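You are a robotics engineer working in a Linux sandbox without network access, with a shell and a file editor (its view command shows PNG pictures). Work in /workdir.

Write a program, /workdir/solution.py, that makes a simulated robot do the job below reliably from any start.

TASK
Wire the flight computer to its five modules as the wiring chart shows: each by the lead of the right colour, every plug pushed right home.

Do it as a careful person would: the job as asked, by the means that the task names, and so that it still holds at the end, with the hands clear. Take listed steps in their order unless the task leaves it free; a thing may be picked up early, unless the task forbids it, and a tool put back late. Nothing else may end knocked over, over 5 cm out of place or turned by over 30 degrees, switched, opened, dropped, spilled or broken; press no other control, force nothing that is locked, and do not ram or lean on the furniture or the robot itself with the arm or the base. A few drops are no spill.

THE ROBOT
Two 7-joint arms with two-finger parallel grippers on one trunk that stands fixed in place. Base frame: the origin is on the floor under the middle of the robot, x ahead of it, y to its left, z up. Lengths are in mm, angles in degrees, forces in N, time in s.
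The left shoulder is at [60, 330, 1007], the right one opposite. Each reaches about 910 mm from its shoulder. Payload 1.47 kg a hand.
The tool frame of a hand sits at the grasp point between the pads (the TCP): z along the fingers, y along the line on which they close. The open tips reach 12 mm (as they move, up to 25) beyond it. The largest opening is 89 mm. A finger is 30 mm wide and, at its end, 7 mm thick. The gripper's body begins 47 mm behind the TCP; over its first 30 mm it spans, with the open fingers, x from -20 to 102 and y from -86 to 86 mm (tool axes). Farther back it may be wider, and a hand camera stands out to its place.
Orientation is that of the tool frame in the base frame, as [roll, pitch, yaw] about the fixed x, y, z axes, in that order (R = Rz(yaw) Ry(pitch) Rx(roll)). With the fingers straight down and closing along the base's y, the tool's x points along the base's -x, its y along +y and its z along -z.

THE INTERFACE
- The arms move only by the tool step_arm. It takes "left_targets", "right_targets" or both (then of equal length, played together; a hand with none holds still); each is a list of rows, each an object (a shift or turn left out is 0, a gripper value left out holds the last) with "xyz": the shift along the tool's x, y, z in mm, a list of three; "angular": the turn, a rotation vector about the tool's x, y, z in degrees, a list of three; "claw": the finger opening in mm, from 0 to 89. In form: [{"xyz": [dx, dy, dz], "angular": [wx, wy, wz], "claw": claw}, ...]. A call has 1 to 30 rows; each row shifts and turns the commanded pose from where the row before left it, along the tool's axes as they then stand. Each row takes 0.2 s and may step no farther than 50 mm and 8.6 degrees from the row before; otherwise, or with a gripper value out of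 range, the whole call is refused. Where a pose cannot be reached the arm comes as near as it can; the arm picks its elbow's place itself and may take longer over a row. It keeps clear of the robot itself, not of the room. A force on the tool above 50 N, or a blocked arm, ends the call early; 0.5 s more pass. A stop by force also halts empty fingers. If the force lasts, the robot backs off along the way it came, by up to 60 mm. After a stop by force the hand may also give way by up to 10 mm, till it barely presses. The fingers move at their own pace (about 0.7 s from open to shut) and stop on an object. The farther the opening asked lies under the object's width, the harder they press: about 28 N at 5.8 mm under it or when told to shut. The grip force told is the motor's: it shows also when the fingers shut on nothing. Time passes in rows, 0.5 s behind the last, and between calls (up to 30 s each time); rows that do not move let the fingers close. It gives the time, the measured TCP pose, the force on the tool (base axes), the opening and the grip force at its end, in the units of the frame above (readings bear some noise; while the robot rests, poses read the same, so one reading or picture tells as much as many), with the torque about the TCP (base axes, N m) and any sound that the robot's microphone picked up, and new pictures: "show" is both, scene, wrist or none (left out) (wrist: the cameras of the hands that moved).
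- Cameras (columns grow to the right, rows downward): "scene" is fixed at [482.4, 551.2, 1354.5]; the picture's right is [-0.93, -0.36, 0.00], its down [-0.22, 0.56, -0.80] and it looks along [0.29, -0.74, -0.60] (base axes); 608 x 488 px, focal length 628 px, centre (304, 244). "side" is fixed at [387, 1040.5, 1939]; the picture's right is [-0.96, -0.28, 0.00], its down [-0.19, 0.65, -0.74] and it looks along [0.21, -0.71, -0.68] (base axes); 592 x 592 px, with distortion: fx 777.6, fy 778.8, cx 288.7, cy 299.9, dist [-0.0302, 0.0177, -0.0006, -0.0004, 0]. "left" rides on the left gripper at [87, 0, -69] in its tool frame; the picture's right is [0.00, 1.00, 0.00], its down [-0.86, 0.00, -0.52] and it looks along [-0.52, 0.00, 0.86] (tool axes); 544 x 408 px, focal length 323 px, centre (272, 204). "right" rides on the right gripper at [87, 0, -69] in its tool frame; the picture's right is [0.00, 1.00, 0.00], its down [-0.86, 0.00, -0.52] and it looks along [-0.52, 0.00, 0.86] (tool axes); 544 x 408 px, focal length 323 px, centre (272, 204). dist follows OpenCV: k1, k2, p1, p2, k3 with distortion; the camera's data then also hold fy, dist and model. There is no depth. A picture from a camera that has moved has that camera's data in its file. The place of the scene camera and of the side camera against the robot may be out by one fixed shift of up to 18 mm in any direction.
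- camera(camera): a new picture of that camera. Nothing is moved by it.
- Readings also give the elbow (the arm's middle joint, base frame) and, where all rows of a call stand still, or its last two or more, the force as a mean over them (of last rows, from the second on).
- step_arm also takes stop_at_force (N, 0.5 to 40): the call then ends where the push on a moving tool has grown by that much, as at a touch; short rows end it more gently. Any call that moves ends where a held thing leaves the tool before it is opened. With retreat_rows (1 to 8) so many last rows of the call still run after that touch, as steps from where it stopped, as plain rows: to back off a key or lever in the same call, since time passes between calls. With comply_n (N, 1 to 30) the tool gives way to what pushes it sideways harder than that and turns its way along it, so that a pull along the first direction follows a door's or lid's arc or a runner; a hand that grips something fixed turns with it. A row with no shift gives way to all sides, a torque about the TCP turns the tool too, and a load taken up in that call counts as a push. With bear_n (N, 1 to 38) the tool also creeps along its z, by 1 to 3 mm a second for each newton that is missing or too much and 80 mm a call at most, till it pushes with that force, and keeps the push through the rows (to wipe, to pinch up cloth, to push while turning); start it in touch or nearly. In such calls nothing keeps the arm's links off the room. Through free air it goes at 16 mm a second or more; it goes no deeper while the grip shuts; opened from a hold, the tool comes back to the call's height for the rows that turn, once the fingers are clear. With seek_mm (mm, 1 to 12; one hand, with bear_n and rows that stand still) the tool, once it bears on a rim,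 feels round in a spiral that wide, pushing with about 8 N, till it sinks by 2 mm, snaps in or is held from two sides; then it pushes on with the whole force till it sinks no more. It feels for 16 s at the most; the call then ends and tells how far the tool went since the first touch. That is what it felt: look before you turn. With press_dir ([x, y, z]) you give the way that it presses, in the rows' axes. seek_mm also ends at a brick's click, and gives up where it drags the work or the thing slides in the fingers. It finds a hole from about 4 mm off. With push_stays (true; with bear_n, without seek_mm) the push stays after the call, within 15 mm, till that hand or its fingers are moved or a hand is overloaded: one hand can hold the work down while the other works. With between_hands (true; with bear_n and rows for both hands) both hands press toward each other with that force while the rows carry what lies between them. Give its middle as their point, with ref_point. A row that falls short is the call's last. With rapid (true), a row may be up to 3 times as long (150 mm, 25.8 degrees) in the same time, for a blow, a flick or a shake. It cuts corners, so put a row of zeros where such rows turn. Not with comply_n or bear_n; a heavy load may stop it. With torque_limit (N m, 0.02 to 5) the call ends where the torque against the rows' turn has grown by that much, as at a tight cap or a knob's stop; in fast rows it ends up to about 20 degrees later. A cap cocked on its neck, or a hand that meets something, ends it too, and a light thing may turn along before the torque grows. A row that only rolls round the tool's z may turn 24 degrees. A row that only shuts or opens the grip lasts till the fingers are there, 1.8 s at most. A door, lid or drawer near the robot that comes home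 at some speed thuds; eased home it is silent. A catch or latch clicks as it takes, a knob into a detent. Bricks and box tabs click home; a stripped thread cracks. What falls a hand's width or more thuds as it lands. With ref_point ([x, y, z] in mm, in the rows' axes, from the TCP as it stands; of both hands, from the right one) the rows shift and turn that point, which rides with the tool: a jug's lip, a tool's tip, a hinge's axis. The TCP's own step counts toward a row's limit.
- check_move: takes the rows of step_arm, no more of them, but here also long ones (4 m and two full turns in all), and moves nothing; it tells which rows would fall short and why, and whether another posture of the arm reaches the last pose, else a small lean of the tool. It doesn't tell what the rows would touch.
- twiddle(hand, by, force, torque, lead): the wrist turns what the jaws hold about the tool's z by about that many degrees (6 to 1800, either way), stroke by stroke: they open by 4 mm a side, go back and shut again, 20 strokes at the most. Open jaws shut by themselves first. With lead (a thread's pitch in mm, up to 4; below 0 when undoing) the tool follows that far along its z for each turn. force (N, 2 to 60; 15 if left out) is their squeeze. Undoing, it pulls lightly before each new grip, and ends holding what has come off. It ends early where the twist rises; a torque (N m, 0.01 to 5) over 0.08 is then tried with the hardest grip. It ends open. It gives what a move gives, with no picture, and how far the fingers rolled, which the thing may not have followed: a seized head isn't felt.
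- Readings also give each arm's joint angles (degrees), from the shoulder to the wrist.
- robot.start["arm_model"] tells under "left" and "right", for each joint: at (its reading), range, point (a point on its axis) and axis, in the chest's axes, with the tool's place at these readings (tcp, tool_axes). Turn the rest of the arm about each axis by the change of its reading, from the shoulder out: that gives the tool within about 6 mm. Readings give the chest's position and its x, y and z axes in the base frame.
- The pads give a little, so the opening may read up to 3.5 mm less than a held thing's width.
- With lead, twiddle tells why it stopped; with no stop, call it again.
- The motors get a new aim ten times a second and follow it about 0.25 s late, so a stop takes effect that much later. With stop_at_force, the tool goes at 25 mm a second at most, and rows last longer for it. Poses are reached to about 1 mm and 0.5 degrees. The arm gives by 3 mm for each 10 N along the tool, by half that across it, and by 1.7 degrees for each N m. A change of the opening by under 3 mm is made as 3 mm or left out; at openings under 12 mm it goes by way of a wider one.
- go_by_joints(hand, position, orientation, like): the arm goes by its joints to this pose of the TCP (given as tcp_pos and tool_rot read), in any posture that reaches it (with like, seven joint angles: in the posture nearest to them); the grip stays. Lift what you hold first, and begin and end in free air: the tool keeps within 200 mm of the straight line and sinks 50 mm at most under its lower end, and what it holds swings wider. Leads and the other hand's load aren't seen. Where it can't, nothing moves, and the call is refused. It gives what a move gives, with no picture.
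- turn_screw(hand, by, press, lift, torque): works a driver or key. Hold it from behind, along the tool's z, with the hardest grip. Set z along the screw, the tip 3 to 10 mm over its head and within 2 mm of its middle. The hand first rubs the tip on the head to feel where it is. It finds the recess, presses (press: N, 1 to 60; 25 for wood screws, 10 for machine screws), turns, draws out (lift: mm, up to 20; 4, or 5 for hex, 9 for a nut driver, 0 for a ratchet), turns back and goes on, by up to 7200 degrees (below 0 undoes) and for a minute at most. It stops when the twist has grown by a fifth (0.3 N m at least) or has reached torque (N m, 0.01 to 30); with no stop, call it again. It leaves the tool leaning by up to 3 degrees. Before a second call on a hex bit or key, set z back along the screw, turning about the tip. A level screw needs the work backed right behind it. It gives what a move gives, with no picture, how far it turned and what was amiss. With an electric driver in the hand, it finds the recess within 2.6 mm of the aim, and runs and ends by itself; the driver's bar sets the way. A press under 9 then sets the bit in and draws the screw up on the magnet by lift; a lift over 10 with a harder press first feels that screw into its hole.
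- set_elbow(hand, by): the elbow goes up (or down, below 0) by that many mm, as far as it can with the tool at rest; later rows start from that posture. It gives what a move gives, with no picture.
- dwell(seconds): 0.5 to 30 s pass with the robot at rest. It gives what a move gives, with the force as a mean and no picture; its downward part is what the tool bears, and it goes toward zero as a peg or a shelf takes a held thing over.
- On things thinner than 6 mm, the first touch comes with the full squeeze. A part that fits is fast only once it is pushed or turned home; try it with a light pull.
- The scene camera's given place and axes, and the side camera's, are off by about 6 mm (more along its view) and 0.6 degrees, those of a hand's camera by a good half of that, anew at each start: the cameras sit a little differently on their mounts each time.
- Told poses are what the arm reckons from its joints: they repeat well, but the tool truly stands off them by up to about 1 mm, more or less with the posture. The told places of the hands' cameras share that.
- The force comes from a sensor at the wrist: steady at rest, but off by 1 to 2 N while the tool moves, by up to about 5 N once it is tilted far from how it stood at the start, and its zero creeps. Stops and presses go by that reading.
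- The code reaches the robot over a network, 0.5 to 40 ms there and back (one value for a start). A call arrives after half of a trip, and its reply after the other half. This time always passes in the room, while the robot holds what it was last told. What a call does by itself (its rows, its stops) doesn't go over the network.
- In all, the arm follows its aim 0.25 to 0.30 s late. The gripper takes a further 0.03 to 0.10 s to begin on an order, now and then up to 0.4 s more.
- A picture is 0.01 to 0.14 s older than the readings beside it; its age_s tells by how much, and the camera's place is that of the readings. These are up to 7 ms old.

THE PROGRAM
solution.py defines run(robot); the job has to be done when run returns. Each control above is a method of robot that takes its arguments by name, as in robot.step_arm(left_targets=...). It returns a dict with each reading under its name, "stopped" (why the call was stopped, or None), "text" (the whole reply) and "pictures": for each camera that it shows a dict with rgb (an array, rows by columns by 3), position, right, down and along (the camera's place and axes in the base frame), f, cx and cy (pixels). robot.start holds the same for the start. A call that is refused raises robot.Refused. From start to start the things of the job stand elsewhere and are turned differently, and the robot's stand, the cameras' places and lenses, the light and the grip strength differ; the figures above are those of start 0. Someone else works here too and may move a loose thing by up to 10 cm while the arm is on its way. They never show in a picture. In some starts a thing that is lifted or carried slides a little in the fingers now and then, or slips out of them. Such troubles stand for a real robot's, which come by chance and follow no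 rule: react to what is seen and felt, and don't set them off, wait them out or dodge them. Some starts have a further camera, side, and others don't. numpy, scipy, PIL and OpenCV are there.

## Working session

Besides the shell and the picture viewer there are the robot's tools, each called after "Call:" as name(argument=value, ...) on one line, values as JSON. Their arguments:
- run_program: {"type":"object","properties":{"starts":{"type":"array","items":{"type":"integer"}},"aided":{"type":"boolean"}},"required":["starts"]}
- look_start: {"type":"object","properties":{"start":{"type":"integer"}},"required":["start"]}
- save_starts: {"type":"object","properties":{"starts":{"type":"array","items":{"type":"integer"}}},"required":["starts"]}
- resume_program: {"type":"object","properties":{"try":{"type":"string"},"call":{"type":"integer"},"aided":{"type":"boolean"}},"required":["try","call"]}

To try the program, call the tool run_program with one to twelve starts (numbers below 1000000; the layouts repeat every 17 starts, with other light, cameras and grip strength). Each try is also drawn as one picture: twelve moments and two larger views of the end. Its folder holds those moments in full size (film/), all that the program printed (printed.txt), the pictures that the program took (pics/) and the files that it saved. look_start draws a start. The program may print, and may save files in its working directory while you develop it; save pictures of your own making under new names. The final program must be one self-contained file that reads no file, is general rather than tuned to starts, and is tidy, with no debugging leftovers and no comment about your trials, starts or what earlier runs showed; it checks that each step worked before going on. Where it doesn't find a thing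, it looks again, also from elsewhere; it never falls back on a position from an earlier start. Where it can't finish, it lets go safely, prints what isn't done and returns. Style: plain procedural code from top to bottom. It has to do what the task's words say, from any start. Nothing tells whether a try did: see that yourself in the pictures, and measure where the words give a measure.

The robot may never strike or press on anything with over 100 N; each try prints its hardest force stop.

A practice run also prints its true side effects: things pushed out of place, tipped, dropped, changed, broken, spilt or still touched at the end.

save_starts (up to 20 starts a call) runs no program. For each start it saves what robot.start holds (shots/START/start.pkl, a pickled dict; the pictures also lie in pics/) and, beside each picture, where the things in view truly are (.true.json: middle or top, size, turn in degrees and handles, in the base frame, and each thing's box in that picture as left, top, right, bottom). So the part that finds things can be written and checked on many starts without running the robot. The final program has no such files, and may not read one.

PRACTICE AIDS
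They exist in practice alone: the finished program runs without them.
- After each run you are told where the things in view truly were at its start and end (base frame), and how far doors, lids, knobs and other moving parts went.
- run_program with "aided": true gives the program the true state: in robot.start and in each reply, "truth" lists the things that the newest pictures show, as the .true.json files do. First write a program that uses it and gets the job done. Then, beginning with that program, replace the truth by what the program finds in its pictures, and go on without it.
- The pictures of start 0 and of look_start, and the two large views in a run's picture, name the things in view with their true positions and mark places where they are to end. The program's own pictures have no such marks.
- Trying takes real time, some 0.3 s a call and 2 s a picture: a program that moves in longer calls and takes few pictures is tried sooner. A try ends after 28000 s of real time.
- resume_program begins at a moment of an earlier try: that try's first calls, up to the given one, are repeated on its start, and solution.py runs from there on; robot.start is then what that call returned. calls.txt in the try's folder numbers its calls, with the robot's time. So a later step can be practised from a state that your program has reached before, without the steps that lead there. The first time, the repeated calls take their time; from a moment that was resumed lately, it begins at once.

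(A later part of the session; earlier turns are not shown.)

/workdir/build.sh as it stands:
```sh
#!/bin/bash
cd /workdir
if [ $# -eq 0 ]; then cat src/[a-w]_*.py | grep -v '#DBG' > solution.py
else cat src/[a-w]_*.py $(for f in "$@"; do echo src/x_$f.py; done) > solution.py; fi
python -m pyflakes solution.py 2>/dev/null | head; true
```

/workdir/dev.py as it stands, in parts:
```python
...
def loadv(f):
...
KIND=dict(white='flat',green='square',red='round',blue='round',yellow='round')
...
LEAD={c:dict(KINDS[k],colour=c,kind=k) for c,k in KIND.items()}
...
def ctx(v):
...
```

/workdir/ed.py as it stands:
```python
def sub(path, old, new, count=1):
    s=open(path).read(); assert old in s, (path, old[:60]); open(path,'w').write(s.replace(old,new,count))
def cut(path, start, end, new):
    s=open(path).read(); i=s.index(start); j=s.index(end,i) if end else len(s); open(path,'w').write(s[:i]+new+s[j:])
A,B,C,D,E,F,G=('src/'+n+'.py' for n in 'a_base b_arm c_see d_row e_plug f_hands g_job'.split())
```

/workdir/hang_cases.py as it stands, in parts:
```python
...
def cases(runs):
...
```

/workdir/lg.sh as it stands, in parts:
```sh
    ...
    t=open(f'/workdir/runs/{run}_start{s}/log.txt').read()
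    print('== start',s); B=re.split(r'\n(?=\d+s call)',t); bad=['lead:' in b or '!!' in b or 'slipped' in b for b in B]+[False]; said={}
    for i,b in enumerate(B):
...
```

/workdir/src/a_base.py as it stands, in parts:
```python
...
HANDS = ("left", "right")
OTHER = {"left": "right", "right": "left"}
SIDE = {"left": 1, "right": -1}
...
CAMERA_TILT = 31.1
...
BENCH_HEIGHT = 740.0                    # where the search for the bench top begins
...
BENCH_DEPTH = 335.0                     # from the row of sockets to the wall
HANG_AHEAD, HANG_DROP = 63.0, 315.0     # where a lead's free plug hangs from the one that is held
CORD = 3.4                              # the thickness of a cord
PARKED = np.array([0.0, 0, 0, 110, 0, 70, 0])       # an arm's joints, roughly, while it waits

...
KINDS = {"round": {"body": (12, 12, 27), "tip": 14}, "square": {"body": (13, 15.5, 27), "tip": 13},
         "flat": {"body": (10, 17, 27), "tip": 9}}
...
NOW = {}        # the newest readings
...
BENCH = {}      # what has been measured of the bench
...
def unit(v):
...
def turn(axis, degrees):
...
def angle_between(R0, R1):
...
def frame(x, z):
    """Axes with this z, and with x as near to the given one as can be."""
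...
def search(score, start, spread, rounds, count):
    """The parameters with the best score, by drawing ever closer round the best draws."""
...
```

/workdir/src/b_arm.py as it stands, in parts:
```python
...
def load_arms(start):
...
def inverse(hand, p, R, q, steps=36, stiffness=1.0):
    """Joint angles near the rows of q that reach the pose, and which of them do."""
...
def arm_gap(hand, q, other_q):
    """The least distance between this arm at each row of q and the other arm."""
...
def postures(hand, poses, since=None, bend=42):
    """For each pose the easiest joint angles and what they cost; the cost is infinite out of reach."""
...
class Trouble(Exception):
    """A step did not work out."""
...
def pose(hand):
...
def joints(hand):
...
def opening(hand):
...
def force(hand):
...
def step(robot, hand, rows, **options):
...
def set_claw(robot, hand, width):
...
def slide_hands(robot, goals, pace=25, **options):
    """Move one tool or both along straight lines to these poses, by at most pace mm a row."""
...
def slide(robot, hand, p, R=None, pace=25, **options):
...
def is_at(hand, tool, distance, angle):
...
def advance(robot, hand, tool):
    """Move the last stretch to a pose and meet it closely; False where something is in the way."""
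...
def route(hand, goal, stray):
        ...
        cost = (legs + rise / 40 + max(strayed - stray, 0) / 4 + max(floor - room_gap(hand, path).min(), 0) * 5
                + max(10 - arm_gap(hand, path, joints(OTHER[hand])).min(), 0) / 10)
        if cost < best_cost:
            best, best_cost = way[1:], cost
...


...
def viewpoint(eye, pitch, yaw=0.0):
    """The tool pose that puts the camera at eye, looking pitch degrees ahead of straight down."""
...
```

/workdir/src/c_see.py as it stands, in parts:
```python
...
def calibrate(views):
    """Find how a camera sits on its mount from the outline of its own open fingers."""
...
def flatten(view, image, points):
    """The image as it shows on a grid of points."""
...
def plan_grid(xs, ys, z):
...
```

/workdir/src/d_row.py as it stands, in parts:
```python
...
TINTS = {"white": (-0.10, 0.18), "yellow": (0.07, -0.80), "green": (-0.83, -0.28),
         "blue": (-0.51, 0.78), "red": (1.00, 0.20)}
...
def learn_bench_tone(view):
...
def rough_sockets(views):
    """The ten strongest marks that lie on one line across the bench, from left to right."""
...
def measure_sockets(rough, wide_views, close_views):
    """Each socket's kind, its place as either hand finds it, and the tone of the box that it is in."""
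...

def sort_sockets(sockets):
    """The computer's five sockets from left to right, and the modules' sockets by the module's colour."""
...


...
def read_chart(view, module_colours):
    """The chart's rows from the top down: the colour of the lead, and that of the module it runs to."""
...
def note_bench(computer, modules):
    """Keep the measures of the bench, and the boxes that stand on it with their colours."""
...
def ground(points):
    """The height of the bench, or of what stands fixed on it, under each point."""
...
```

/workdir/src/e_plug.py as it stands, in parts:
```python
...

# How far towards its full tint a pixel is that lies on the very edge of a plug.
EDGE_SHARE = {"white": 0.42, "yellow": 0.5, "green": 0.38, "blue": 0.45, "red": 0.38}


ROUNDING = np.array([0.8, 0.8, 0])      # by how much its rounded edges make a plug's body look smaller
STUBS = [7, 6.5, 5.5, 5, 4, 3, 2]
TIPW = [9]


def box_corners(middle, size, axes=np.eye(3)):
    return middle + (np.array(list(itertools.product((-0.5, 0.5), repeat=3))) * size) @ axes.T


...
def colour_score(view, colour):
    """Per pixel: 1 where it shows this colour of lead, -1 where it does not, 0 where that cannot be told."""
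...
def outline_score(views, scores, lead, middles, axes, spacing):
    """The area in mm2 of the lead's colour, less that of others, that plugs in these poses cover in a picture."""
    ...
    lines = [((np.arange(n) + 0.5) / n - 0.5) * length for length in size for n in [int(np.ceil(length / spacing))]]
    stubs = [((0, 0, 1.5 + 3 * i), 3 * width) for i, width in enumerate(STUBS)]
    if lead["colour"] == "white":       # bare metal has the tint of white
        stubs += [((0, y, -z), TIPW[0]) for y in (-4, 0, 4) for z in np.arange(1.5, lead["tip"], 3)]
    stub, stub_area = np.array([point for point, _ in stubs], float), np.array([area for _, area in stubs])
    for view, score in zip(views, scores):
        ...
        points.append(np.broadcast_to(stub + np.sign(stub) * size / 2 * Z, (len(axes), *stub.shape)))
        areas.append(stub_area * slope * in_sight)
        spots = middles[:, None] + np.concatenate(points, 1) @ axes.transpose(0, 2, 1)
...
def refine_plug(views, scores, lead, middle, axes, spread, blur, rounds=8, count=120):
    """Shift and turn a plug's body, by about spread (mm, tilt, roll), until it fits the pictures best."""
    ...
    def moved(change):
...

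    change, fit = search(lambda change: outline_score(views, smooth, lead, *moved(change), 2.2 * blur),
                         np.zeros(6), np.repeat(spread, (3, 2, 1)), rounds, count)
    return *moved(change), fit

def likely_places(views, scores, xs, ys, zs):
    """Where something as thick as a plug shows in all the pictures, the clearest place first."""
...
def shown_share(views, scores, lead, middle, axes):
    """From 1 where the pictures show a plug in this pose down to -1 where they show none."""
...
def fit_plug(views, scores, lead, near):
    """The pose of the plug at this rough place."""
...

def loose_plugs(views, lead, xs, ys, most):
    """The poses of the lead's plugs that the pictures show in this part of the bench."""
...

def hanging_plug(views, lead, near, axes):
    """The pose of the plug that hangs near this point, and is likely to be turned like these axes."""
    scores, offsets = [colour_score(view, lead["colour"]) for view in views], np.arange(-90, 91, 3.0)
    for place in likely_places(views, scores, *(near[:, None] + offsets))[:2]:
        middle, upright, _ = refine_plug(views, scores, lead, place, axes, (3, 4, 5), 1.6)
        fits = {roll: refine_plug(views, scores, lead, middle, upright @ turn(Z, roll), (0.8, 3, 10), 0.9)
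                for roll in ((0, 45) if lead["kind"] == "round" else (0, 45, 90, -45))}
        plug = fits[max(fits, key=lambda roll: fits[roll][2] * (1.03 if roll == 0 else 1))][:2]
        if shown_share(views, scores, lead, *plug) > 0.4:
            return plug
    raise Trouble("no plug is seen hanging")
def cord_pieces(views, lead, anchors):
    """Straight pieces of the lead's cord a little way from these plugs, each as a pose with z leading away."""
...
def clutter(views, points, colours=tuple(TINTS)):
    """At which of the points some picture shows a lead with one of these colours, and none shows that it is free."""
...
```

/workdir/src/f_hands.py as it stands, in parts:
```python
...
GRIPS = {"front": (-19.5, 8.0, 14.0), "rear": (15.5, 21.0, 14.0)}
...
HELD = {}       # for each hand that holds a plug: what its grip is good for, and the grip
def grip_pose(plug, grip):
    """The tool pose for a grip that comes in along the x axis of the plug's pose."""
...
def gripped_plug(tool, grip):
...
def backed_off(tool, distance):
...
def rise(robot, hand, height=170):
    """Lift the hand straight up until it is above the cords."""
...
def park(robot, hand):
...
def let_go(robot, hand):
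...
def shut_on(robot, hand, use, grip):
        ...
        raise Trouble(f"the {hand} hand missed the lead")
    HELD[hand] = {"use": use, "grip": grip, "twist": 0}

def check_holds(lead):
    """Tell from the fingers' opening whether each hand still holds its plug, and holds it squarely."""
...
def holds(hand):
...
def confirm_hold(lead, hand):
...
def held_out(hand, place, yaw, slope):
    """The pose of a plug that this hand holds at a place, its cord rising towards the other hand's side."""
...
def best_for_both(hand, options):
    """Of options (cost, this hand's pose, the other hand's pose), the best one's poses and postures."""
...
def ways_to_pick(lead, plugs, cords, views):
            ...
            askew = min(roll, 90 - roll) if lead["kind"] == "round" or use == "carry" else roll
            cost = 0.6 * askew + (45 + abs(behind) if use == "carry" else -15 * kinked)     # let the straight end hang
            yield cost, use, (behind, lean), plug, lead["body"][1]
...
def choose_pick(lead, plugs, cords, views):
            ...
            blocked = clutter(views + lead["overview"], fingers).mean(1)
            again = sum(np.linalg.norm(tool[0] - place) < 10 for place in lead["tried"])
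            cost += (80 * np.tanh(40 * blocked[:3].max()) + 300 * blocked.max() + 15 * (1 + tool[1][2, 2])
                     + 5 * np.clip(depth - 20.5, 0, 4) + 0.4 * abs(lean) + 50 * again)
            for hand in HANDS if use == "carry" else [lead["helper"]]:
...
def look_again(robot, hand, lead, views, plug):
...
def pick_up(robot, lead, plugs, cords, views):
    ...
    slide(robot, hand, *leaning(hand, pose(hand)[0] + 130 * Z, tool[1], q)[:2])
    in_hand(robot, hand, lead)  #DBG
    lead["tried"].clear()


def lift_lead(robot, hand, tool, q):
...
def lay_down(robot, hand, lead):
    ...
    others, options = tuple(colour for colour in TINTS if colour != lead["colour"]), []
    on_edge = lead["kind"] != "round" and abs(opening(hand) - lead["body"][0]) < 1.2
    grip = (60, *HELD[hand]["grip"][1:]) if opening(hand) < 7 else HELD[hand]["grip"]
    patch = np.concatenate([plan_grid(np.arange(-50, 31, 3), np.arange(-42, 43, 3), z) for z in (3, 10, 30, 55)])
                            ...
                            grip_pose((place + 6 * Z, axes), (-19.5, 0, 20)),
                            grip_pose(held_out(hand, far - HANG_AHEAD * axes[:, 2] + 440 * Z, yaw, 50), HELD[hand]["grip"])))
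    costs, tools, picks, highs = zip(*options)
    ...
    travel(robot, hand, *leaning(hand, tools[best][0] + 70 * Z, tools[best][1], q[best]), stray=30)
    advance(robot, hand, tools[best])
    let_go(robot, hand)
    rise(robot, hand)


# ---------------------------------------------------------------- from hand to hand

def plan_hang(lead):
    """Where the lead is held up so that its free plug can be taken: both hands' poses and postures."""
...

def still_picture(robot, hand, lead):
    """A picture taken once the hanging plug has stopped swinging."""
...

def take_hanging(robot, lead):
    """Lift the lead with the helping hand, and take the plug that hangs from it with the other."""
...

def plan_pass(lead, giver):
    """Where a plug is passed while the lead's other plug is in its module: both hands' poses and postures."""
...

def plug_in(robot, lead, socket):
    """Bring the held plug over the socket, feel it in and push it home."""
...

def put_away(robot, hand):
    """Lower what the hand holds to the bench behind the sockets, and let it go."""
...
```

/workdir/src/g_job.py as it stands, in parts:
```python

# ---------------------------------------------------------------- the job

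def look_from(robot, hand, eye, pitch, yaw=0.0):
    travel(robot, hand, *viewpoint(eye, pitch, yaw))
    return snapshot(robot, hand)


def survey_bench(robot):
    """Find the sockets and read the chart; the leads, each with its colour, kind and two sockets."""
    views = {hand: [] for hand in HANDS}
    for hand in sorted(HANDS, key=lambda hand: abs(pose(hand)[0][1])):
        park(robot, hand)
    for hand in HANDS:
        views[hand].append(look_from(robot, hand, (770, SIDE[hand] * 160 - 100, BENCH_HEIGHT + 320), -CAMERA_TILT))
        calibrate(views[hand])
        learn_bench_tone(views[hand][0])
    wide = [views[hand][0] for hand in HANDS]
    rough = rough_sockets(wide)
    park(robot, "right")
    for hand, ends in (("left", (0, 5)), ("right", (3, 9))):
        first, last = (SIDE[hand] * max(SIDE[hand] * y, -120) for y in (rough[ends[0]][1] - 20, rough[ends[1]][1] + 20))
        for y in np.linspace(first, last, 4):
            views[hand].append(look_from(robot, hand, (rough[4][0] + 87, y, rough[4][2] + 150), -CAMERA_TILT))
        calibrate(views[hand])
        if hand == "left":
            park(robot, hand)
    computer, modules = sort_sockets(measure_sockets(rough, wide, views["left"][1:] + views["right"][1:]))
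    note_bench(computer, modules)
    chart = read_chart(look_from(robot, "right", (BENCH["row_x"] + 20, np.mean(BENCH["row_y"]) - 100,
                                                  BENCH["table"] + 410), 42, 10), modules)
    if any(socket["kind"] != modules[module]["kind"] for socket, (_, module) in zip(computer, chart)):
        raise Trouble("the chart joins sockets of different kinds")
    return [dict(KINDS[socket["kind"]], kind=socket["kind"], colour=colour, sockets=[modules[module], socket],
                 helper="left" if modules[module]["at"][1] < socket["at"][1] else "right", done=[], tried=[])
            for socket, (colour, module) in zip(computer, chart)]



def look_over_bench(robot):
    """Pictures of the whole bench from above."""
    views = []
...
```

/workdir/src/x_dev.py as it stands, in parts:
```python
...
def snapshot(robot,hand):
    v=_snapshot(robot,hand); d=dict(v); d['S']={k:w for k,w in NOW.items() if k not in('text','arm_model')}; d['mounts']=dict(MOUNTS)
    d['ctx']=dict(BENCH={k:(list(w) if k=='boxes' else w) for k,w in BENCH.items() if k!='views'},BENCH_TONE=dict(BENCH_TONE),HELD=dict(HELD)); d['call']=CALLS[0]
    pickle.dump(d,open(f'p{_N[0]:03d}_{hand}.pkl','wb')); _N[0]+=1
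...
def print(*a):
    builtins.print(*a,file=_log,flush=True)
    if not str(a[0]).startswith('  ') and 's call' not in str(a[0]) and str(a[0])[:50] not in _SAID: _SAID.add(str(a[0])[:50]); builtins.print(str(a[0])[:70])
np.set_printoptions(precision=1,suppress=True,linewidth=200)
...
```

```bash
cd /workdir && python - <<'P'
from ed import *
sub(E,'''    stubs = [((0, 0, 1.5 + 3 * i), 3 * width) for i, width in enumerate(STUBS)]
    if lead["colour"] == "white":       # bare metal has the tint of white
        stubs += [((0, y, -z), TIPW[0]) for y in (-4, 0, 4) for z in np.arange(1.5, lead["tip"], 3)]
''','''    stubs = [((0, 0, 1.5 + 3 * i), 3 * width) for i, width in enumerate(STUBS)]
    if lead["colour"] == "white":       # bare metal has the tint of white
        stubs += [((0, y, -z), TIPW[0]) for y in (-4, 0, 4) for z in np.arange(1.5, lead["tip"], 3)]
''')
sub(E,'areas.append(stub_area * slope * in_sight)','areas.append(stub_area * np.where(stub[:, 2] > 0, slope, np.abs(to_eye[:, :1])) * in_sight)')
sub(E,'''    change, fit = search(lambda change: outline_score(views, smooth, lead, *moved(change), 2.2 * blur),
                         np.zeros(6), np.repeat(spread, (3, 2, 1)), rounds, count)
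''','''    def score(change):
        middles, turned = moved(change)
        plumb = np.exp((turned[:, 2, 2] - 1) / 0.008)       # between fits that are about as good, prefer hanging straight
        return outline_score(views, smooth, lead, middles, turned, 2.2 * blur) + PLUMB[0] * plumb

    change, fit = search(score, np.zeros(6), np.repeat(spread, (3, 2, 1)), rounds, count)
''')
sub(E,'TIPW = [9]','TIPW = [9]\nPLUMB = [0]')
P
cat > t31.py <<'P'
exec(open('/workdir/hang_cases.py').read())
from multiprocessing import Pool
CS=[c for c in cases(['023'])]
CS=[c for i,c in enumerate(CS) if c[4]['tilt']<15 or i%4==0]
def one(a):
    i,(r,st,pl)=a; d,c,V,est,t=CS[i]; ctx(V[0]); ROUNDING[:]=r; STUBS[:]=st; PLUMB[0]=pl; lead=LEAD[c]
    tip={'red':10}.get(c,lead['tip']); way=unit(V[2]['tool'][1][:,2]*(1,1,0)); A=frame(np.cross(way,Z),Z)
    sc=[colour_score(v,c) for v in V]; m,A,_=refine_plug(V[:2],sc[:2],lead,est,A,(3,6,5),1.6); m,A,_=refine_plug(V[:2],sc[:2],lead,m,A,(1,3,10),.9); m,A,_=refine_plug(V+V[2:],sc+sc[2:],lead,m,A,(1,3,15),.9)
    e=m-(np.array(t['centre'],float)+A[:,2]*(tip+13.5-(tip+38)/2))
    return c,t['tilt'],e@way,e[2],np.degrees(A[:,2]@way),(e-(13.5+tip)*A[:,2])@way,np.degrees(np.arccos(A[2,2]))-t['tilt']
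print(len(CS))
S1=[7,6.5,6,5,3.4,3.4,3.4,3,3]; S2=[7,6.5,6,5,3.4,3.4,3.4,3,3,3,3,2,2]
for par in (((.8,.8,2.2),S2,0),((.8,.8,2.2),S2,4),((.8,.8,2.2),S2,8),((1.2,1.2,2.5),S2,6),((1.2,1.2,2.5),S1,6)):
    with Pool(2) as p: R=p.map(one,[(i,par) for i in range(len(CS))])
    print(par[0],len(par[1]),par[2])
    for name,sel in (('white',lambda c:c=='white'),('green',lambda c:c=='green'),('round',lambda c:KIND[c]=='round')):
        M=np.array([r[2:6] for r in R if sel(r[0]) and r[1]<=3]); print('    ',name,len(M),'way,z,tilt,tip',M.mean(0),M.std(0),np.abs(M[:,3]).max().round(1))
    print('     tilted',[(r[1],round(r[6])) for r in R if r[1]>3])
P
python t31.py
```

```text
26
(0.8, 0.8, 2.2) 13 0
     white 5 way,z,tilt,tip [ 0.   1.7  3.7 -1.4] [0.9 1.6 3.  0.2] 1.9
     green 3 way,z,tilt,tip [0.4 1.3 0.3 0.3] [0.6 0.4 1.2 1.1] 1.5
     round 7 way,z,tilt,tip [0.9 0.8 0.8 0.6] [0.7 1.  0.8 0.8] 2.2
     tilted [(13, 0), (11, 0), (5, 1), (9, 0), (4, -1), (9, -1), (10, 3), (4, -2), (29, -4), (21, -2), (19, -1)]
(0.8, 0.8, 2.2) 13 4
     white 5 way,z,tilt,tip [ 0.   1.7  2.9 -1.1] [0.9 1.6 2.5 0.2] 1.4
     green 3 way,z,tilt,tip [0.5 1.3 0.2 0.4] [0.6 0.5 1.1 1.1] 1.3
     round 7 way,z,tilt,tip [1.  0.7 0.6 0.7] [0.7 1.  0.6 0.8] 2.1
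     tilted [(13, 0), (11, 0), (5, 1), (9, -1), (4, -2), (9, -1), (10, 3), (4, -2), (29, -4), (21, -2), (19, -1)]
(0.8, 0.8, 2.2) 13 8
     white 5 way,z,tilt,tip [ 0.1  1.7  2.3 -0.8] [0.9 1.6 1.6 0.3] 1.2
     green 3 way,z,tilt,tip [0.5 1.3 0.2 0.4] [0.6 0.5 1.  1. ] 1.3
     round 7 way,z,tilt,tip [1.  0.7 0.5 0.7] [0.7 1.  0.6 0.7] 2.1
     tilted [(13, 0), (11, 0), (5, 0), (9, -1), (4, -2), (9, -2), (10, 3), (4, -2), (29, -4), (21, -2), (19, -1)]
(1.2, 1.2, 2.5) 13 6
     white 5 way,z,tilt,tip [-0.2  2.1  3.6 -1.6] [0.9 1.5 3.2 0.5] 2.4
     green 3 way,z,tilt,tip [ 0.1  1.7  1.  -0.4] [0.6 0.5 1.  1.1] 1.8
     round 7 way,z,tilt,tip [0.7 1.  1.  0.2] [0.7 1.  0.6 0.8] 1.6
     tilted [(13, 0), (11, 0), (5, 0), (9, -1), (4, -2), (9, -2), (10, 3), (4, -3), (29, -3), (21, -2), (19, -1)]
(1.2, 1.2, 2.5) 9 6
     white 5 way,z,tilt,tip [-0.1  2.   3.7 -1.6] [0.9 1.6 1.9 0.2] 1.8
     green 3 way,z,tilt,tip [ 0.1  1.8  2.2 -0.9] [0.6 0.4 0.8 0.9] 2.2
     round 7 way,z,tilt,tip [ 0.7  1.   1.7 -0.1] [0.7 0.9 0.7 0.6] 1.1
     tilted [(13, 0), (11, 1), (5, -1), (9, -2), (4, -3), (9, -2), (10, 1), (4, -2), (29, 3), (21, 4), (19, 3)]
```

```bash
cd /workdir && python - <<'P'
from ed import *
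cut(E,'# How far towards','def box_corners','''# How far towards its full tint a pixel is that lies on the very edge of a plug.
EDGE_SHARE = {"white": 0.42, "yellow": 0.5, "green": 0.38, "blue": 0.45, "red": 0.38}
ROUNDING = np.array([0.8, 0.8, 2.2])        # by how much its rounded edges make a plug's body look smaller
TAIL_WIDTHS = [7, 6.5, 6, 5, 3.4, 3.4, 3.4, 3, 3, 3, 3, 2, 2]       # of sleeve and cord, every 3 mm behind the body


''')
sub(E,'enumerate(STUBS)','enumerate(TAIL_WIDTHS)'); sub(E,'TIPW[0]','9')
sub(E,'''        plumb = np.exp((turned[:, 2, 2] - 1) / 0.008)       # between fits that are about as good, prefer hanging straight
        return outline_score(views, smooth, lead, middles, turned, 2.2 * blur) + PLUMB[0] * plumb
''','''        plumb = 8 * np.exp((turned[:, 2, 2] - 1) / 0.008)       # in doubt, a plug that hangs is upright
        return outline_score(views, smooth, lead, middles, turned, 2.2 * blur) + plumb
''')
cut(E,'def loose_plugs','def hanging_plug','''def loose_plugs(views, lead, xs, ys):
    """The poses of the lead's plugs that the pictures show in this part of the bench, the surest first."""
    scores, found = [colour_score(view, lead["colour"]) for view in views], []
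    for near in likely_places(views, scores, xs, ys, BENCH["table"] + np.arange(6, 100, 4))[:6]:
        plug = fit_plug(views, scores, lead, near)
        sureness = shown_share(views, scores, lead, *plug) - (plug[0][2] - BENCH["table"]) / 300
        if sureness > 0.42 and all(np.linalg.norm(plug[0] - middle) > 12 for _, (middle, _) in found):
            found.append((sureness, plug))
    return [plug for _, plug in sorted(found, key=lambda find: -find[0])[:2]]


''')
P
cat > t36.py <<'P'
exec(open('dev.py').read())
import re
from multiprocessing import Pool
J=[]
for f in sorted(glob.glob('runs/02[23]_start*/log.txt')):
    seen={}
    for m in re.finditer(r'pic (\d+) (\w+) done 0 L None R None',open(f).read()):
        seen[m.group(2)]=seen.get(m.group(2),0)+1
        if seen[m.group(2)]<=(3 if '023' in f else 1): J.append((os.path.dirname(f),int(m.group(1)),m.group(2)))
def one(a):
    d,i,c=a; V=[loadv(glob.glob(f'{d}/p{k:03d}_*.pkl')[0]) for k in range(i,i+4)]; ctx(V[0]); lead=LEAD[c]
    T=[t for v in V[2:] for t in v['S'].get('truth',[]) if t['name']==c+' plug']
    if not T: return None
    P0=loose_plugs(V[:2],lead,np.arange(*BENCH['x'],3),np.arange(*BENCH['y'],3))
    near=np.array([V[2]['position'][0]+25,(V[2]['position'][1]+V[3]['position'][1])/2])
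    P=loose_plugs(V[2:],lead,near[0]+np.arange(-60,61,2.5),near[1]+np.arange(-70,71,2.5)); out=[]
    tip={'red':10}.get(c,lead['tip'])
    for m,A in P:
        t=min(T,key=lambda t:np.linalg.norm(t['centre']-m)); e=m-t['centre']-A[:,2]*(tip+13.5-(tip+38)/2)
        dy=(np.degrees(np.arctan2(A[1,2],A[0,2]))-90-t['yaw']+90)%180-90
        out.append((*(frame(-Z,A[:,2]).T@e),dy,np.degrees(np.arcsin(A[2,2])),np.degrees(np.arccos(np.abs(A[2,:2]).max() if KIND[c]=='round' else abs(A[2,0])))))
    return d[5:],i,c,[round(min(np.linalg.norm(t['centre']-m) for t in T)) for m,_ in P0],out
with Pool(2) as p: R=[r for r in p.map(one,J) if r]
for r in R:
    if len(r[4])!=2 or len(r[3])!=2 or max(r[3])>12 or np.abs(np.array(r[4])[:,:4]).max()>6: print(r[:4],np.array(r[4]).round().tolist())
for c in TINTS:
    M=np.array([o for r in R if r[2]==c for o in r[4] if np.abs(o[:3]).max()<8]); print(c,len(M),'down,side,tail,yaw,rise,roll',M.mean(0),M.std(0))
P
time python t36.py
```

```text
('023_start14', 26, 'blue', [4, 6]) [[-0.0, 0.0, 2.0, -3.0, -0.0, 25.0]]
('023_start14', 32, 'blue', [6, 4]) [[-1.0, 1.0, -0.0, -1.0, -2.0, 4.0]]
('023_start2', 60, 'yellow', [7, 74]) [[1.0, -2.0, 6.0, 0.0, 3.0, 4.0], [-5.0, 5.0, 15.0, -5.0, -10.0, 45.0]]
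('023_start2', 65, 'yellow', [4, 5]) [[0.0, 1.0, 0.0, -3.0, 0.0, 26.0]]
('023_start5', 29, 'white', [3, 4]) []
('023_start5', 33, 'white', [3, 4]) []
('023_start5', 37, 'white', [4, 4]) []
white 16 down,side,tail,yaw,rise,roll [-0.5  0.3  0.6 -0.3 -0.8  6. ] [1.  1.2 1.2 0.4 0.8 3.5]
yellow 16 down,side,tail,yaw,rise,roll [-0.   0.4  1.9 -0.2 -2.   5.1] [0.9 1.1 1.7 0.8 2.1 6. ]
green 12 down,side,tail,yaw,rise,roll [-1.1  0.7  1.   0.1 -3.5  3.8] [0.6 1.2 0.7 0.5 1.  1. ]
blue 22 down,side,tail,yaw,rise,roll [-0.5  0.6  1.6 -0.1 -2.5  4. ] [0.5 0.7 0.9 1.7 1.3 4.8]
red 14 down,side,tail,yaw,rise,roll [-0.1  0.8  1.4 -0.6 -2.1  2.3] [0.5 0.8 0.7 1.1 0.9 0.9]
real	0m23.181s
user	0m40.058s
sys	0m1.822s
```

```bash
cd /workdir && cp -r src old/v4_src; grep -h "slipped" runs/0*/log.txt | sort | uniq -c; grep -h "!! refused" runs/02*/log.txt | sed 's/  */ /g' | cut -c1-420; grep -h "heard" runs/02[123]*/log.txt | sed 's/!! [0-9]*//' | sort | uniq -c; grep -B8 "did not get to the plug" runs/023_start1/log.txt | cut -c1-220
```

```text
      1 The blue lead has slipped out of the right hand.
 !! refused right [ 789.2 -214.7 900.5] [ 10. 50. -4. 59. 12. 58. 141.] -> [ 746.2 -218.6 1174. ] [ 7. 22. -3. 68. 18. 59. -30.] other [ 420.1 380. 1050. ] gap [526. 530. 536. 542. 545. 543. 542. 541.] it found no way there; nothing moved
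      5     ['heard: thud']
   in right pic 44 off(way,side,tail) [ 0.9 -0.2 -2.7] tilt 3 wanted 6
240s call 202 pic 45 white done 0 L front R rear
   both #14 cost -72 left [646.3  42.1 937.2] [ 15.  24.   3.  99.  49.  43. -90.] other [645.   -3.6 947.2] [ 13.  36.  19. 123.  -1. -54.  41.]
   in right pic 45 off(way,side,tail) [ 0.4  0.1 -2.3] tilt 4 wanted 0
   insert right snap True 8.3s end [-1.2 -0.8 -1.2] turned 5.1 open 10.0 F [-1.1  0.5  1.1] q [ 26.  52.  -3. 140.  20. -84.   7.] ['h: [-0.9, -0.9, -12.0]']
260s call 214 pic 47 white done 1 L front R None
   both #14 cost -72 left [646.3  42.1 937.2] [ 15.  24.   3.  99.  49.  43. -90.] other [645.   -3.6 947.2] [ 13.  36.  19. 123.  -1. -54.  41.]
   in left pic 47 off(way,side,tail) [-0.4  1.5 -1.3] tilt 50 wanted 50
white lead: the right hand did not get to the plug
```

```bash
cd /workdir && python - <<'P'
from ed import *
sub(A,'HANG_AHEAD, HANG_DROP = 63.0, 315.0     # where a lead\'s free plug hangs from the one that is held\n','HANG = np.array([63.0, 0.0, -315.0])    # where a lead\'s free plug hangs, roughly, from the one that is held\n')
sub(B,'''                + max(10 - arm_gap(hand, path, joints(OTHER[hand])).min(), 0) / 10)''','''                + max(10 - arm_gap(hand, path, joints(OTHER[hand])).min(), 0) / 10
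                + max(np.abs(np.diff(way, axis=0)).max() - 140, 0) / 10)''')
sub(E,'''    scores, offsets = [colour_score(view, lead["colour"]) for view in views], np.arange(-90, 91, 3.0)
    for place in likely_places(views, scores, *(near[:, None] + offsets))[:2]:
        middle, upright, _ = refine_plug(views, scores, lead, place, axes, (3, 4, 5), 1.6)
''','''    scores, offsets = [colour_score(view, lead["colour"]) for view in views], np.arange(-90, 91, 3.0)
    heights = near[2] + np.arange(-90, 140, 3.0)
    for place in likely_places(views, scores, near[0] + offsets, near[1] + offsets, heights)[:3]:
        middle, upright, _ = refine_plug(views, scores, lead, place, axes, (3, 7, 5), 1.6)
''')
sub(E,'shown_share(views, scores, lead, *plug) > 0.4:\n            return plug','shown_share(views, scores, lead, *plug) > 0.55:\n            return plug')
sub(F,'HELD[hand] = {"use": use, "grip": grip, "twist": 0}','HELD[hand] = {"use": use, "grip": grip, "hangs": (HANG, np.eye(3))}')
sub(F,'else -15 * kinked)     # let the straight end hang','else -45 * kinked)     # let the straight end hang')
sub(F,'again = sum(np.linalg.norm(tool[0] - place) < 10 for place in lead["tried"])','again = sum(np.exp(-(np.linalg.norm(tool[0] - place) / 25) ** 2) for place in lead["tried"])')
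sub(F,'0.4 * abs(lean) + 50 * again','0.4 * abs(lean) + 70 * again')
sub(F,'''    in_hand(robot, hand, lead)  #DBG
    lead["tried"].clear()
''','''    in_hand(robot, hand, lead)  #DBG
    lead["tried"].clear()
''')
sub(F,'''    on_edge = lead["kind"] != "round" and abs(opening(hand) - lead["body"][0]) < 1.2
''','''    on_edge = opening(hand) > 7 and abs(opening(hand) - lead["body"][1]) > 1.2
''')
sub(F,'far - HANG_AHEAD * axes[:, 2] + 440 * Z','far - HANG[0] * axes[:, 2] + 440 * Z')
sub(F,'''    advance(robot, hand, tools[best])
    let_go(robot, hand)
''','''    advance(robot, hand, tools[best])
    if holds(hand) == "failed":       # the other end may serve better
        lead["tried"].append(picks[best][0])
    let_go(robot, hand)
''')
cut(F,'def plan_hang','def still_picture','''def ways_in(lead, axes):
    """The directions from which a plug that is turned like these axes can be given the rear grip."""
    return [axes @ turn(Z, angle) @ Y for angle in range(0, 360, 90 if lead["kind"] == "round" else 180)]


def awkwardness(way):
    """How much too steep or too flat a hand must stand to come in this way; the camera would push the cord aside."""
    return max(-way[2] - 0.12, way[2] - 0.3, 0)


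def plan_hang(lead):
    """Where the lead is held up so that its free plug can be taken: both hands' poses and postures."""
    hand, options = lead["helper"], []
    wish, (offset, axes) = lead["sockets"][0]["at"][1] + SIDE[hand] * 170, HELD[hand]["hangs"]
    for y, yaw, height in itertools.product(wish + np.arange(-40, 81, 40), range(-5, 116, 20), (150, 180)):
        hanging, heading = np.array([BENCH["row_x"] + 75, y, BENCH["top"] + height]), turn(Z, -SIDE[hand] * yaw)
        tool = grip_pose(held_out(hand, hanging - heading @ offset, yaw, 55), HELD[hand]["grip"])
        for way in ways_in(lead, heading @ axes):
            if way[0] > 0.4:
                cost = (abs(y - wish) / 8 + abs(yaw - 75) / 3 + height / 6 + 30 * (1 - way[0])
                        + 40 * max(way @ heading[:, 0], 0) + 1000 * awkwardness(way))
                options.append((cost, tool, grip_pose((hanging, frame(way, Z)), GRIPS["rear"])))
    return best_for_both(hand, options)


''')
cut(F,'def take_hanging','def plan_pass','''def inspect_hanging(robot, lead):
    """Hold the lead up and look at its free plug: the pictures, the plug's pose, the planned grip and its posture."""
    helper, hand = lead["helper"], OTHER[lead["helper"]]
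    hold, hold_q, take, q = plan_hang(lead)
    near, axes = gripped_plug(take, GRIPS["rear"])
    if not is_at(helper, hold, 5, 5):
        park(robot, hand)
        lift_lead(robot, helper, hold, hold_q)
    set_claw(robot, hand, 70)
    views, yaw = [], np.degrees(np.arctan2(axes[1, 0], axes[0, 0]))
    for side in (SIDE[hand], -SIDE[hand]):
        travel(robot, hand, *viewpoint(near + axes @ (-155, side * 75, 185), 35, yaw - side * 12), like=q)
        views.append(snapshot(robot, hand) if views else still_picture(robot, hand, lead))
    confirm_hold(lead, helper)
    return views, hanging_plug(views, lead, near, axes @ turn(Z, 90)), take, q


def take_hanging(robot, lead):
    """Lift the lead with the helping hand, and take the plug that hangs from it with the other."""
    helper, hand = lead["helper"], OTHER[lead["helper"]]
    for last in (False, False, True):
        views, (middle, seen), take, q = inspect_hanging(robot, lead)
        near, axes = gripped_plug(take, GRIPS["rear"])
        way = max(ways_in(lead, seen), key=lambda way: way @ axes[:, 0])
        twist = np.degrees(np.arctan2(way @ axes[:, 1], way @ axes[:, 0]))
        print(f'   hangs {middle} off {middle - near} tail {seen[:, 2].round(2).tolist()} twist {twist:.0f} awk {awkwardness(way):.2f}', truth_error(lead, middle, seen))  #DBG
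        if last or (abs(twist) < 47 and awkwardness(way) < 0.03 and np.linalg.norm(middle - near) < 70):
            break
        held, tool = gripped_plug(pose(helper), HELD[helper]["grip"])
        heading = frame(tool[:, 2], Z)
        HELD[helper]["hangs"] = heading.T @ (middle - held), heading.T @ seen
    if abs(twist) > 60:
        raise Trouble("the hanging plug faces away")
    way = turn(seen[:, 2], -np.clip(twist, -10, 10)) @ way      # the fingers turn the plug the rest of the way
    behind, lean, depth = GRIPS["rear"]
    tilt = -np.degrees(np.arcsin(way[2]))
    grip = behind - 2, np.clip(np.clip(lean + tilt, 8, 25) - tilt, 15, 31), depth
    set_claw(robot, hand, lead["body"][1] + 18)
    travel(robot, hand, *backed_off(grip_pose((middle, frame(way, seen[:, 2])), grip), 50), like=q)
    middle, seen = look_again(robot, hand, lead, views, (middle, seen))
    if not advance(robot, hand, grip_pose((middle, frame(way, seen[:, 2])), grip)):
        raise Trouble("the hand did not get to the hanging plug")
    shut_on(robot, hand, "rear", grip)
    print(f'   shut {opening(hand)} F {force(hand)} lean {grip[1]:.0f}')  #DBG
    in_hand(robot, hand, lead)  #DBG
    travel(robot, hand, pose(hand)[0] + 10 * Z, take[1], like=q, stray=15)


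def hang_again(robot, lead):
    """Bring the plug that is held badly back under the helping hand, and let it hang again."""
    helper, hand = lead["helper"], OTHER[lead["helper"]]
    hold, _, take, _ = plan_hang(lead)
    if not is_at(helper, hold, 5, 5):
        slide_hands(robot, {name: (pose(name)[0] + 100 * Z, pose(name)[1]) for name in HANDS})
        slide_hands(robot, {hand: (take[0] + 30 * Z, take[1]), helper: hold}, pace=15)
    advance(robot, hand, take)
    let_go(robot, hand)


''')
cut(F,'def plug_in','def put_away','''def push_home(robot, hand, R):
    """Feel the plug into the socket under it and push; whether it was heard to snap in."""
    down, start = (R.T @ -Z).tolist(), pose(hand)[0]
    t0 = NOW['time']  #DBG
    heard = step(robot, hand, [{}] * 3, bear_n=27, seek_mm=4, press_dir=down)["text"]
    print(f"   seek {hand} snap {'snap' in heard} {NOW['time'] - t0:.1f}s went {pose(hand)[0] - start} turned {angle_between(pose(hand)[1], R):.1f} open {opening(hand)} F {force(hand)}", [l[-22:] for l in heard.split('\\n') if 'went' in l])  #DBG
    if "snap" not in heard:     # a short tip can be in the socket without that being felt
        step(robot, hand, [{"xyz": (R.T @ ((start - pose(hand)[0]) * (1, 1, 0)) / 4).tolist()}] * 3)
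        heard = step(robot, hand, [{}] * 10, bear_n=27, comply_n=4, press_dir=down)["text"]
        print(f"   !! push snap {'snap' in heard} went {pose(hand)[0] - start} F {force(hand)}")  #DBG
    return "snap" in heard


def plug_in(robot, lead, socket):
    """Bring the held plug over the socket and plug it in."""
    hand, helper = OTHER[lead["helper"]], lead["helper"]
    (start, R), ahead = grip_at(socket, hand, lead["tip"] + 5, HELD[hand]["grip"]), BENCH["axes"][:, 0]
    spanned = any(min(ys) < socket["at"][1] < max(ys) for ys in BENCH["spans"])
    side = -40 * ahead if spanned else 20 * ahead
    waiting = plan_pass(lead, helper)[0] if helper in HELD else None
    for height, lift in ((110, 110), (20, 0)):
        slide_hands(robot, {hand: (start + side + height * Z, R)}
                    | ({helper: (waiting[0] + lift * Z, waiting[1])} if waiting else {}))
    slide(robot, hand, start + 10 * Z, R)
    confirm_hold(lead, hand)
    advance(robot, hand, (start, R))
    in_hand(robot, hand, lead)  #DBG
    if not push_home(robot, hand, R):
        HELD[hand]["use"] = "carry"
        slide(robot, hand, np.array([*pose(hand)[0][:2], start[2] + 40]), pace=8)
        raise Trouble("the plug did not snap in")
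    lead["done"].append(socket)
    let_go(robot, hand)
    snapshot(robot, hand)  #DBG
    rise(robot, hand)


''')
open(G,'w').write('''

# ---------------------------------------------------------------- the job

def look_from(robot, hand, eye, pitch, yaw=0.0):
    travel(robot, hand, *viewpoint(eye, pitch, yaw))
    return snapshot(robot, hand)


def look_at_row(robot, shift):
    """Two pictures that show the whole row of sockets."""
    for hand in sorted(HANDS, key=lambda hand: abs(pose(hand)[0][1])):
        park(robot, hand)
        set_claw(robot, hand, 89)
    views = []
    for hand in HANDS:
        eye = 770 - abs(shift) / 2, SIDE[hand] * 160 - 100 + shift, BENCH_HEIGHT + 320
        views.append(look_from(robot, hand, eye, -CAMERA_TILT))
    park(robot, "right")
    return views


def survey_bench(robot, shift):
    """Find the sockets and read the chart; the leads, each with its colour, kind and two sockets."""
    wide = look_at_row(robot, shift)
    for view in wide:
        calibrate([view])
        learn_bench_tone(view)
    rough, close = rough_sockets(wide), []
    for hand, view, ends in zip(HANDS, wide, ((0, 5), (3, 9))):
        first, last = (SIDE[hand] * max(SIDE[hand] * y, -120) for y in (rough[ends[0]][1] - 20, rough[ends[1]][1] + 20))
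        for y in np.linspace(first, last, 4) + shift / 3:
            close.append(look_from(robot, hand, (rough[4][0] + 87, y, rough[4][2] + 150), -CAMERA_TILT))
        calibrate([view, *close[-4:]])
        if hand == "left":
            park(robot, hand)
    computer, modules = sort_sockets(measure_sockets(rough, wide, close))
    note_bench(computer, modules)
    BENCH["empty"] = shift, wide
    eye = BENCH["row_x"] + 20, np.mean(BENCH["row_y"]) - 100 + shift, BENCH["table"] + 410
    chart = read_chart(look_from(robot, "right", eye, 42, 10), modules)
    if any(socket["kind"] != modules[module]["kind"] for socket, (_, module) in zip(computer, chart)):
        raise Trouble("the chart joins sockets of different kinds")
    leads = [dict(KINDS[socket["kind"]], kind=socket["kind"], colour=colour, sockets=[modules[module], socket],
                  helper="left" if modules[module]["at"][1] < socket["at"][1] else "right",
                  done=[], tried=[], searches=0)
             for socket, (colour, module) in zip(computer, chart)]
    return sorted(leads, key=lambda lead: abs(lead["sockets"][0]["at"][1] - lead["sockets"][1]["at"][1]))


def look_over_bench(robot, shift):
    """Pictures of the whole bench from above."""
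    views = []
    for hand in HANDS:
        park(robot, OTHER[hand])
        set_claw(robot, hand, 89)
        eye = BENCH["row_x"] + 90 - abs(shift), np.mean(BENCH["row_y"]) + SIDE[hand] * 150 + shift, BENCH["table"] + 390
        views.append(look_from(robot, hand, eye, 0))
    return views


def find_lead(robot, lead):
    """The poses of the lead's loose plugs and of pieces of its cord, and the close pictures that show them."""
    count, lead["searches"] = lead["searches"], lead["searches"] + 1
    xs, ys = np.arange(*BENCH["x"], 3), np.arange(*BENCH["y"], 3)
    lead["overview"] = look_over_bench(robot, SHIFTS[count % len(SHIFTS)])
    places = [middle for middle, _ in loose_plugs(lead["overview"], lead, xs, ys)]
    if not places or count % 4 == 3:        # go by the cord instead
        grid = plan_grid(xs, ys, BENCH["table"] + 2)
        cord = grid[clutter(lead["overview"], grid, (lead["colour"],)) & (ground(grid) < BENCH["table"] + 1)]
        places = sorted(cord, key=lambda place: abs(place[0] - BENCH["row_x"] - 130))[:1] or places
    if not places:
        raise Trouble("the lead is not in sight")
    first = min(places, key=lambda place: abs(place[0] - BENCH["row_x"] - 110)
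                + 300 * any(np.linalg.norm(place - tried) < 45 for tried in lead["tried"]))
    near = np.mean([place for place in places if np.linalg.norm(place - first) < 80], 0)
    hand = "left" if near[1] > -60 else "right"
    park(robot, OTHER[hand])
    views = [look_from(robot, hand, (near[0] - 25, near[1] + offset, BENCH["table"] + 275), 0) for offset in (-90, 90)]
    plugs = loose_plugs(views, lead, near[0] + np.arange(-60, 61, 2.5), near[1] + np.arange(-70, 71, 2.5))
    for m, A in plugs: print(f'   seen {m} tail {A[:, 2].round(2).tolist()} thin {A[:, 0].round(2).tolist()}', truth_error(lead, m, A))  #DBG
    return plugs, cord_pieces(views, lead, [middle for middle, _ in plugs] or [near]), views


def work_on(robot, lead):
    """Take the next step with this lead, going by what is plugged in and what the hands hold."""
    helper, plugger = lead["helper"], OTHER[lead["helper"]]
    state = holds(helper), holds(plugger)
    if "lost" in state:
        put_away(robot, plugger if plugger in HELD else helper)
    elif lead["done"]:
        if state[1] == "rear":
            plug_in(robot, lead, next(socket for socket in lead["sockets"] if socket is not lead["done"][0]))
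        elif state[1] or state[0] == "front":
            pass_plug(robot, plugger if state[1] else helper, lead)
        elif state[0]:
            put_away(robot, helper)
        else:
            unplug(robot, lead)
    elif not HELD:
        pick_up(robot, lead, *find_lead(robot, lead))
    elif state == ("front", None):
        take_hanging(robot, lead)
    elif state == ("front", "rear"):
        plug_in(robot, lead, lead["sockets"][0])
    elif state == (None, "rear"):
        pass_plug(robot, plugger, lead)
    elif len(HELD) == 2:
        hang_again(robot, lead)
    else:
        lay_down(robot, helper if helper in HELD else plugger, lead)


def clear_idle_hands(robot):
    for hand in HANDS:
        if hand not in HELD and pose(hand)[0][0] > BENCH["row_x"] - 150:
            let_go(robot, hand)
            rise(robot, hand)
            park(robot, hand)


def attempt(robot, work, *arguments):
    """What a step gives, or None where it did not work out."""
    try:
        return work(robot, *arguments) or True
    except (Trouble, robot.Refused) as trouble:
        print(f"Trouble: {trouble}")
        return None


def wire_lead(robot, lead):
    """Work on a lead until both its plugs are home; where steps keep failing, begin it afresh or leave it."""
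    troubles = 0
    for _ in range(30):
        print(f"{NOW['time']:.0f}s call {CALLS[0]} pic {_N[0]} {lead['colour']} done {len(lead['done'])} L {holds('left')} R {holds('right')}")  #DBG
        stage = len(lead["done"]), bool(HELD)
        if not attempt(robot, work_on, lead):
            troubles += 1
            attempt(robot, clear_idle_hands)
        check_holds(lead)
        troubles *= stage == (len(lead["done"]), bool(HELD))
        if len(lead["done"]) == 2 or troubles > (8 if HELD else 4):
            break
        for hold in HELD.values() if troubles > 3 else ():
            hold["use"] = "lost" if troubles > 5 or lead["done"] else "failed"
    for hand in list(HELD):
        if not attempt(robot, put_away, hand) and hand in HELD:
            attempt(robot, let_go, hand)
    if len(lead["done"]) == 2:
        BENCH["spans"].append([socket["at"][1] for socket in lead["done"]])


def check_sockets(robot, leads):
    """Look at the row again, and note which sockets still look as they did when they were empty."""
    shift, before = BENCH["empty"]
    after = look_at_row(robot, shift)
    for lead in leads:
        lead["done"] = [socket for socket in lead["done"] if not looks_empty(socket, before, after)]


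def run(robot):
    NOW.update(robot.start)
    load_arms(robot.start)
    leads = next(filter(None, (attempt(robot, survey_bench, shift) for shift in SHIFTS)), [])
    for _ in range(4):
        unfinished = [lead for lead in leads if len(lead["done"]) < 2]
        for lead in unfinished:
            wire_lead(robot, lead)
        if unfinished:
            attempt(robot, check_sockets, leads)
    for hand in HANDS:
        attempt(robot, park, hand)
    if not leads:
        print("Not done: the sockets or the chart could not be made out, so nothing is wired.")
    for lead in leads:
        print(f"{'Done' if len(lead['done']) == 2 else 'Not done'}: the {lead['colour']} lead, "
              f"with {len(lead['done'])} of its 2 plugs home.")
    report(robot)  #DBG
''')
sub(A,'PARKED = ','SHIFTS = (0, 45, -45)                   # by how much the viewpoints are moved for a second and a third look\nPARKED = ')
sub(D,'''def sort_sockets''','''def looks_empty(socket, before, after):
    """Whether pictures from the same places show a socket just as they did before anything was plugged in."""
    nearest = np.argmin([abs(view["tool"][0][1] - socket["at"][1]) for view in before])
    patches = []
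    for view, reach in ((after[nearest], 10), (before[nearest], 8)):
        offsets = np.arange(-reach, reach + 0.1, 0.5)
        grid = plan_grid(socket["at"][0] + offsets, socket["at"][1] + offsets, socket["at"][2])
        patches.append(flatten(view, np.log(view["rgb"] + np.float32(15)), grid))
    print(f"   socket {socket['at']} match {cv2.matchTemplate(*patches, cv2.TM_CCOEFF_NORMED).max():.2f}")  #DBG
    return cv2.matchTemplate(*patches, cv2.TM_CCOEFF_NORMED).max() > 0.85


def sort_sockets''')
sub('src/x_dev.py',"if k!='views'","if k!='empty'")
sub('src/x_dev.py',"and str(a[0])[:50] not in _SAID","and not str(a[0]).startswith('Done') and str(a[0])[:50] not in _SAID")
sub('lg.sh',"'lead:' in b","'Trouble' in b")
P
./build.sh dev
cat > t37.py <<'P'
exec(open('dev.py').read())
st=pickle.load(open('shots/0/start.pkl','rb')); load_arms(st); NOW.update(st)
def truth_error(*a): return ''
def L(s,i): return loadv(glob.glob(f'runs/023_start{s}/p{i:03d}_*.pkl')[0])
for s,i,c in ((14,11,'blue'),(8,62,'red')):
    V=[L(s,i+2),L(s,i+3)]; ctx(V[0]); lead=dict(LEAD[c],helper='right',tried=[],overview=[L(s,i),L(s,i+1)])
    near=np.array([V[0]['position'][0]+25,(V[0]['position'][1]+V[1]['position'][1])/2])
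    P=loose_plugs(V,lead,near[0]+np.arange(-60,61,2.5),near[1]+np.arange(-70,71,2.5)); print([m for m,_ in P]); choose_pick(lead,P,cord_pieces(V,lead,[m for m,_ in P]),V)
    for p in P: choose_pick(lead,[p],[],V)
for s,i,c,ym in ((14,17,'blue',70),(8,70,'red',245)):
    V=[L(s,i),L(s,i+1)] if s==8 else [L(s,18),L(s,19)]; ctx(V[0]); NOW.update(V[0]['S']); lead=dict(LEAD[c],helper='right',sockets=[dict(at=np.array([583,BENCH['row_y'][1]-(75 if c=='blue' else 0),769]))])
    HELD.clear(); HELD['right']=dict(V[0]['ctx']['HELD']['right'],hangs=(HANG,np.eye(3)))
    hold,hq,take,q=plan_hang(lead); near,axes=gripped_plug(take,GRIPS['rear'])
    middle,seen=hanging_plug(V,lead,near,axes@turn(Z,90)); print(middle,near,seen[:,2].round(2).tolist(),[(t['centre'],t['tilt']) for t in V[0]['S']['truth'] if t['name']==c+' plug'],[round(awkwardness(w),2) for w in ways_in(lead,seen)])
    held,tool=gripped_plug(pose('right'),HELD['right']['grip']); heading=frame(tool[:,2],Z); HELD['right']['hangs']=heading.T@(middle-held),heading.T@seen; print(HELD['right']['hangs'][0])
    hold,hq,take,q=plan_hang(lead); near,axes=gripped_plug(take,GRIPS['rear']); print(' ahead',hold[1][:,0].round(2).tolist(),'way',axes[:,0].round(2).tolist()); yaw=np.degrees(np.arctan2(axes[1,0],axes[0,0]))
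    for side in (1,-1):
        T=viewpoint(near+axes@(-155,side*75,185),35,yaw-side*12); qq,ok=inverse('left',*T,q,14); print('      ',ok,T[0],qq[0].round(),arm_gap('left',qq,hq).round())
# empty check on overviews
for s,a,b in ((19,11,45),(2,11,82),(8,11,62),(1,11,95)):
    A,B=[L(s,a),L(s,a+1)],[L(s,b),L(s,b+1)]; ctx(A[0]); y1=BENCH['row_y'][1]; print(s)
    for y in (0,75,148,189,230,271,312,385,460,535): looks_empty(dict(at=np.array([BENCH['row_x'],y1-y,BENCH['top']])),A,B)
P
python t37.py | sed 's/   socket \[[^]]*\] match//' | awk '/^ [01-]/{printf "%s",$0; next} {print}'
```

```text
[array([ 782. , -282.4,  747.2]), array([ 779.1, -227.1,  747.1])]
   kinked 0.2
   kinked 1.0
   choice right front [-18.5 -12.   20.5] at [ 782.  -282.4  747.2] width 12 cost 23 way [-0.06, 0.0, -1.0] q [ 4. 54. -0. 72. -1. 46.  5.]
   kinked 0.2
   choice right front [-18.5 -12.   20.5] at [ 782.  -282.4  747.2] width 12 cost 23 way [-0.06, 0.0, -1.0] q [ 4. 54. -0. 72. -1. 46.  5.]
   kinked 1.0
   choice right front [-18.5 -12.   23. ] at [ 779.1 -227.1  747.1] width 12 cost 41 way [-0.07, -0.14, -0.99] q [14. 56. -4. 66. -7. 51. 15.]
[array([ 787. , -320.4,  745.5]), array([ 801.3, -374.2,  745.8])]
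   kinked 0.0
   kinked 0.8
   choice right front [-18.5 -12.   20.5] at [ 801.3 -374.2  745.8] width 12 cost -26 way [-0.06, -0.02, -1.0] q [ -6.  59.   3.  62.  -1.  51. -17.]
   kinked 0.0
   choice right front [-18.5 -12.   21. ] at [ 787.  -320.4  745.5] width 12 cost 12 way [-0.05, -0.03, -1.0] q [ -2.  55.   3.  70.  -1.  47. -16.]
   kinked 0.8
   choice right front [-18.5 -12.   20.5] at [ 801.3 -374.2  745.8] width 12 cost -26 way [-0.06, -0.02, -1.0] q [ -6.  59.   3.  62.  -1.  51. -17.]
   both #28 cost 67 right [ 605.9 -226.  1231.9] [ -3.  -7.  -1. 101.  52.  63. -75.] other [ 648.5 -142.3  940.2] [ 41.  42.   1. 102.  12. -33.  -8.]Traceback (most recent call last):
  File "/workdir/t37.py", line 14, in <module>
    middle,seen=hanging_plug(V,lead,near,axes@turn(Z,90)); print(middle,near,seen[:,2].round(2).tolist(),[(t['centre'],t['tilt']) for t in V[0]['S']['truth'] if t['name']==c+' plug'],[round(awkwardness(w),2) for w in ways_in(lead,seen)])
                ~~~~~~~~~~~~^^^^^^^^^^^^^^^^^^^^^^^^^^^^^
  File "/workdir/src/e_plug.py", line 150, in hanging_plug
    raise Trouble("no plug is seen hanging")
Trouble: no plug is seen hanging
```

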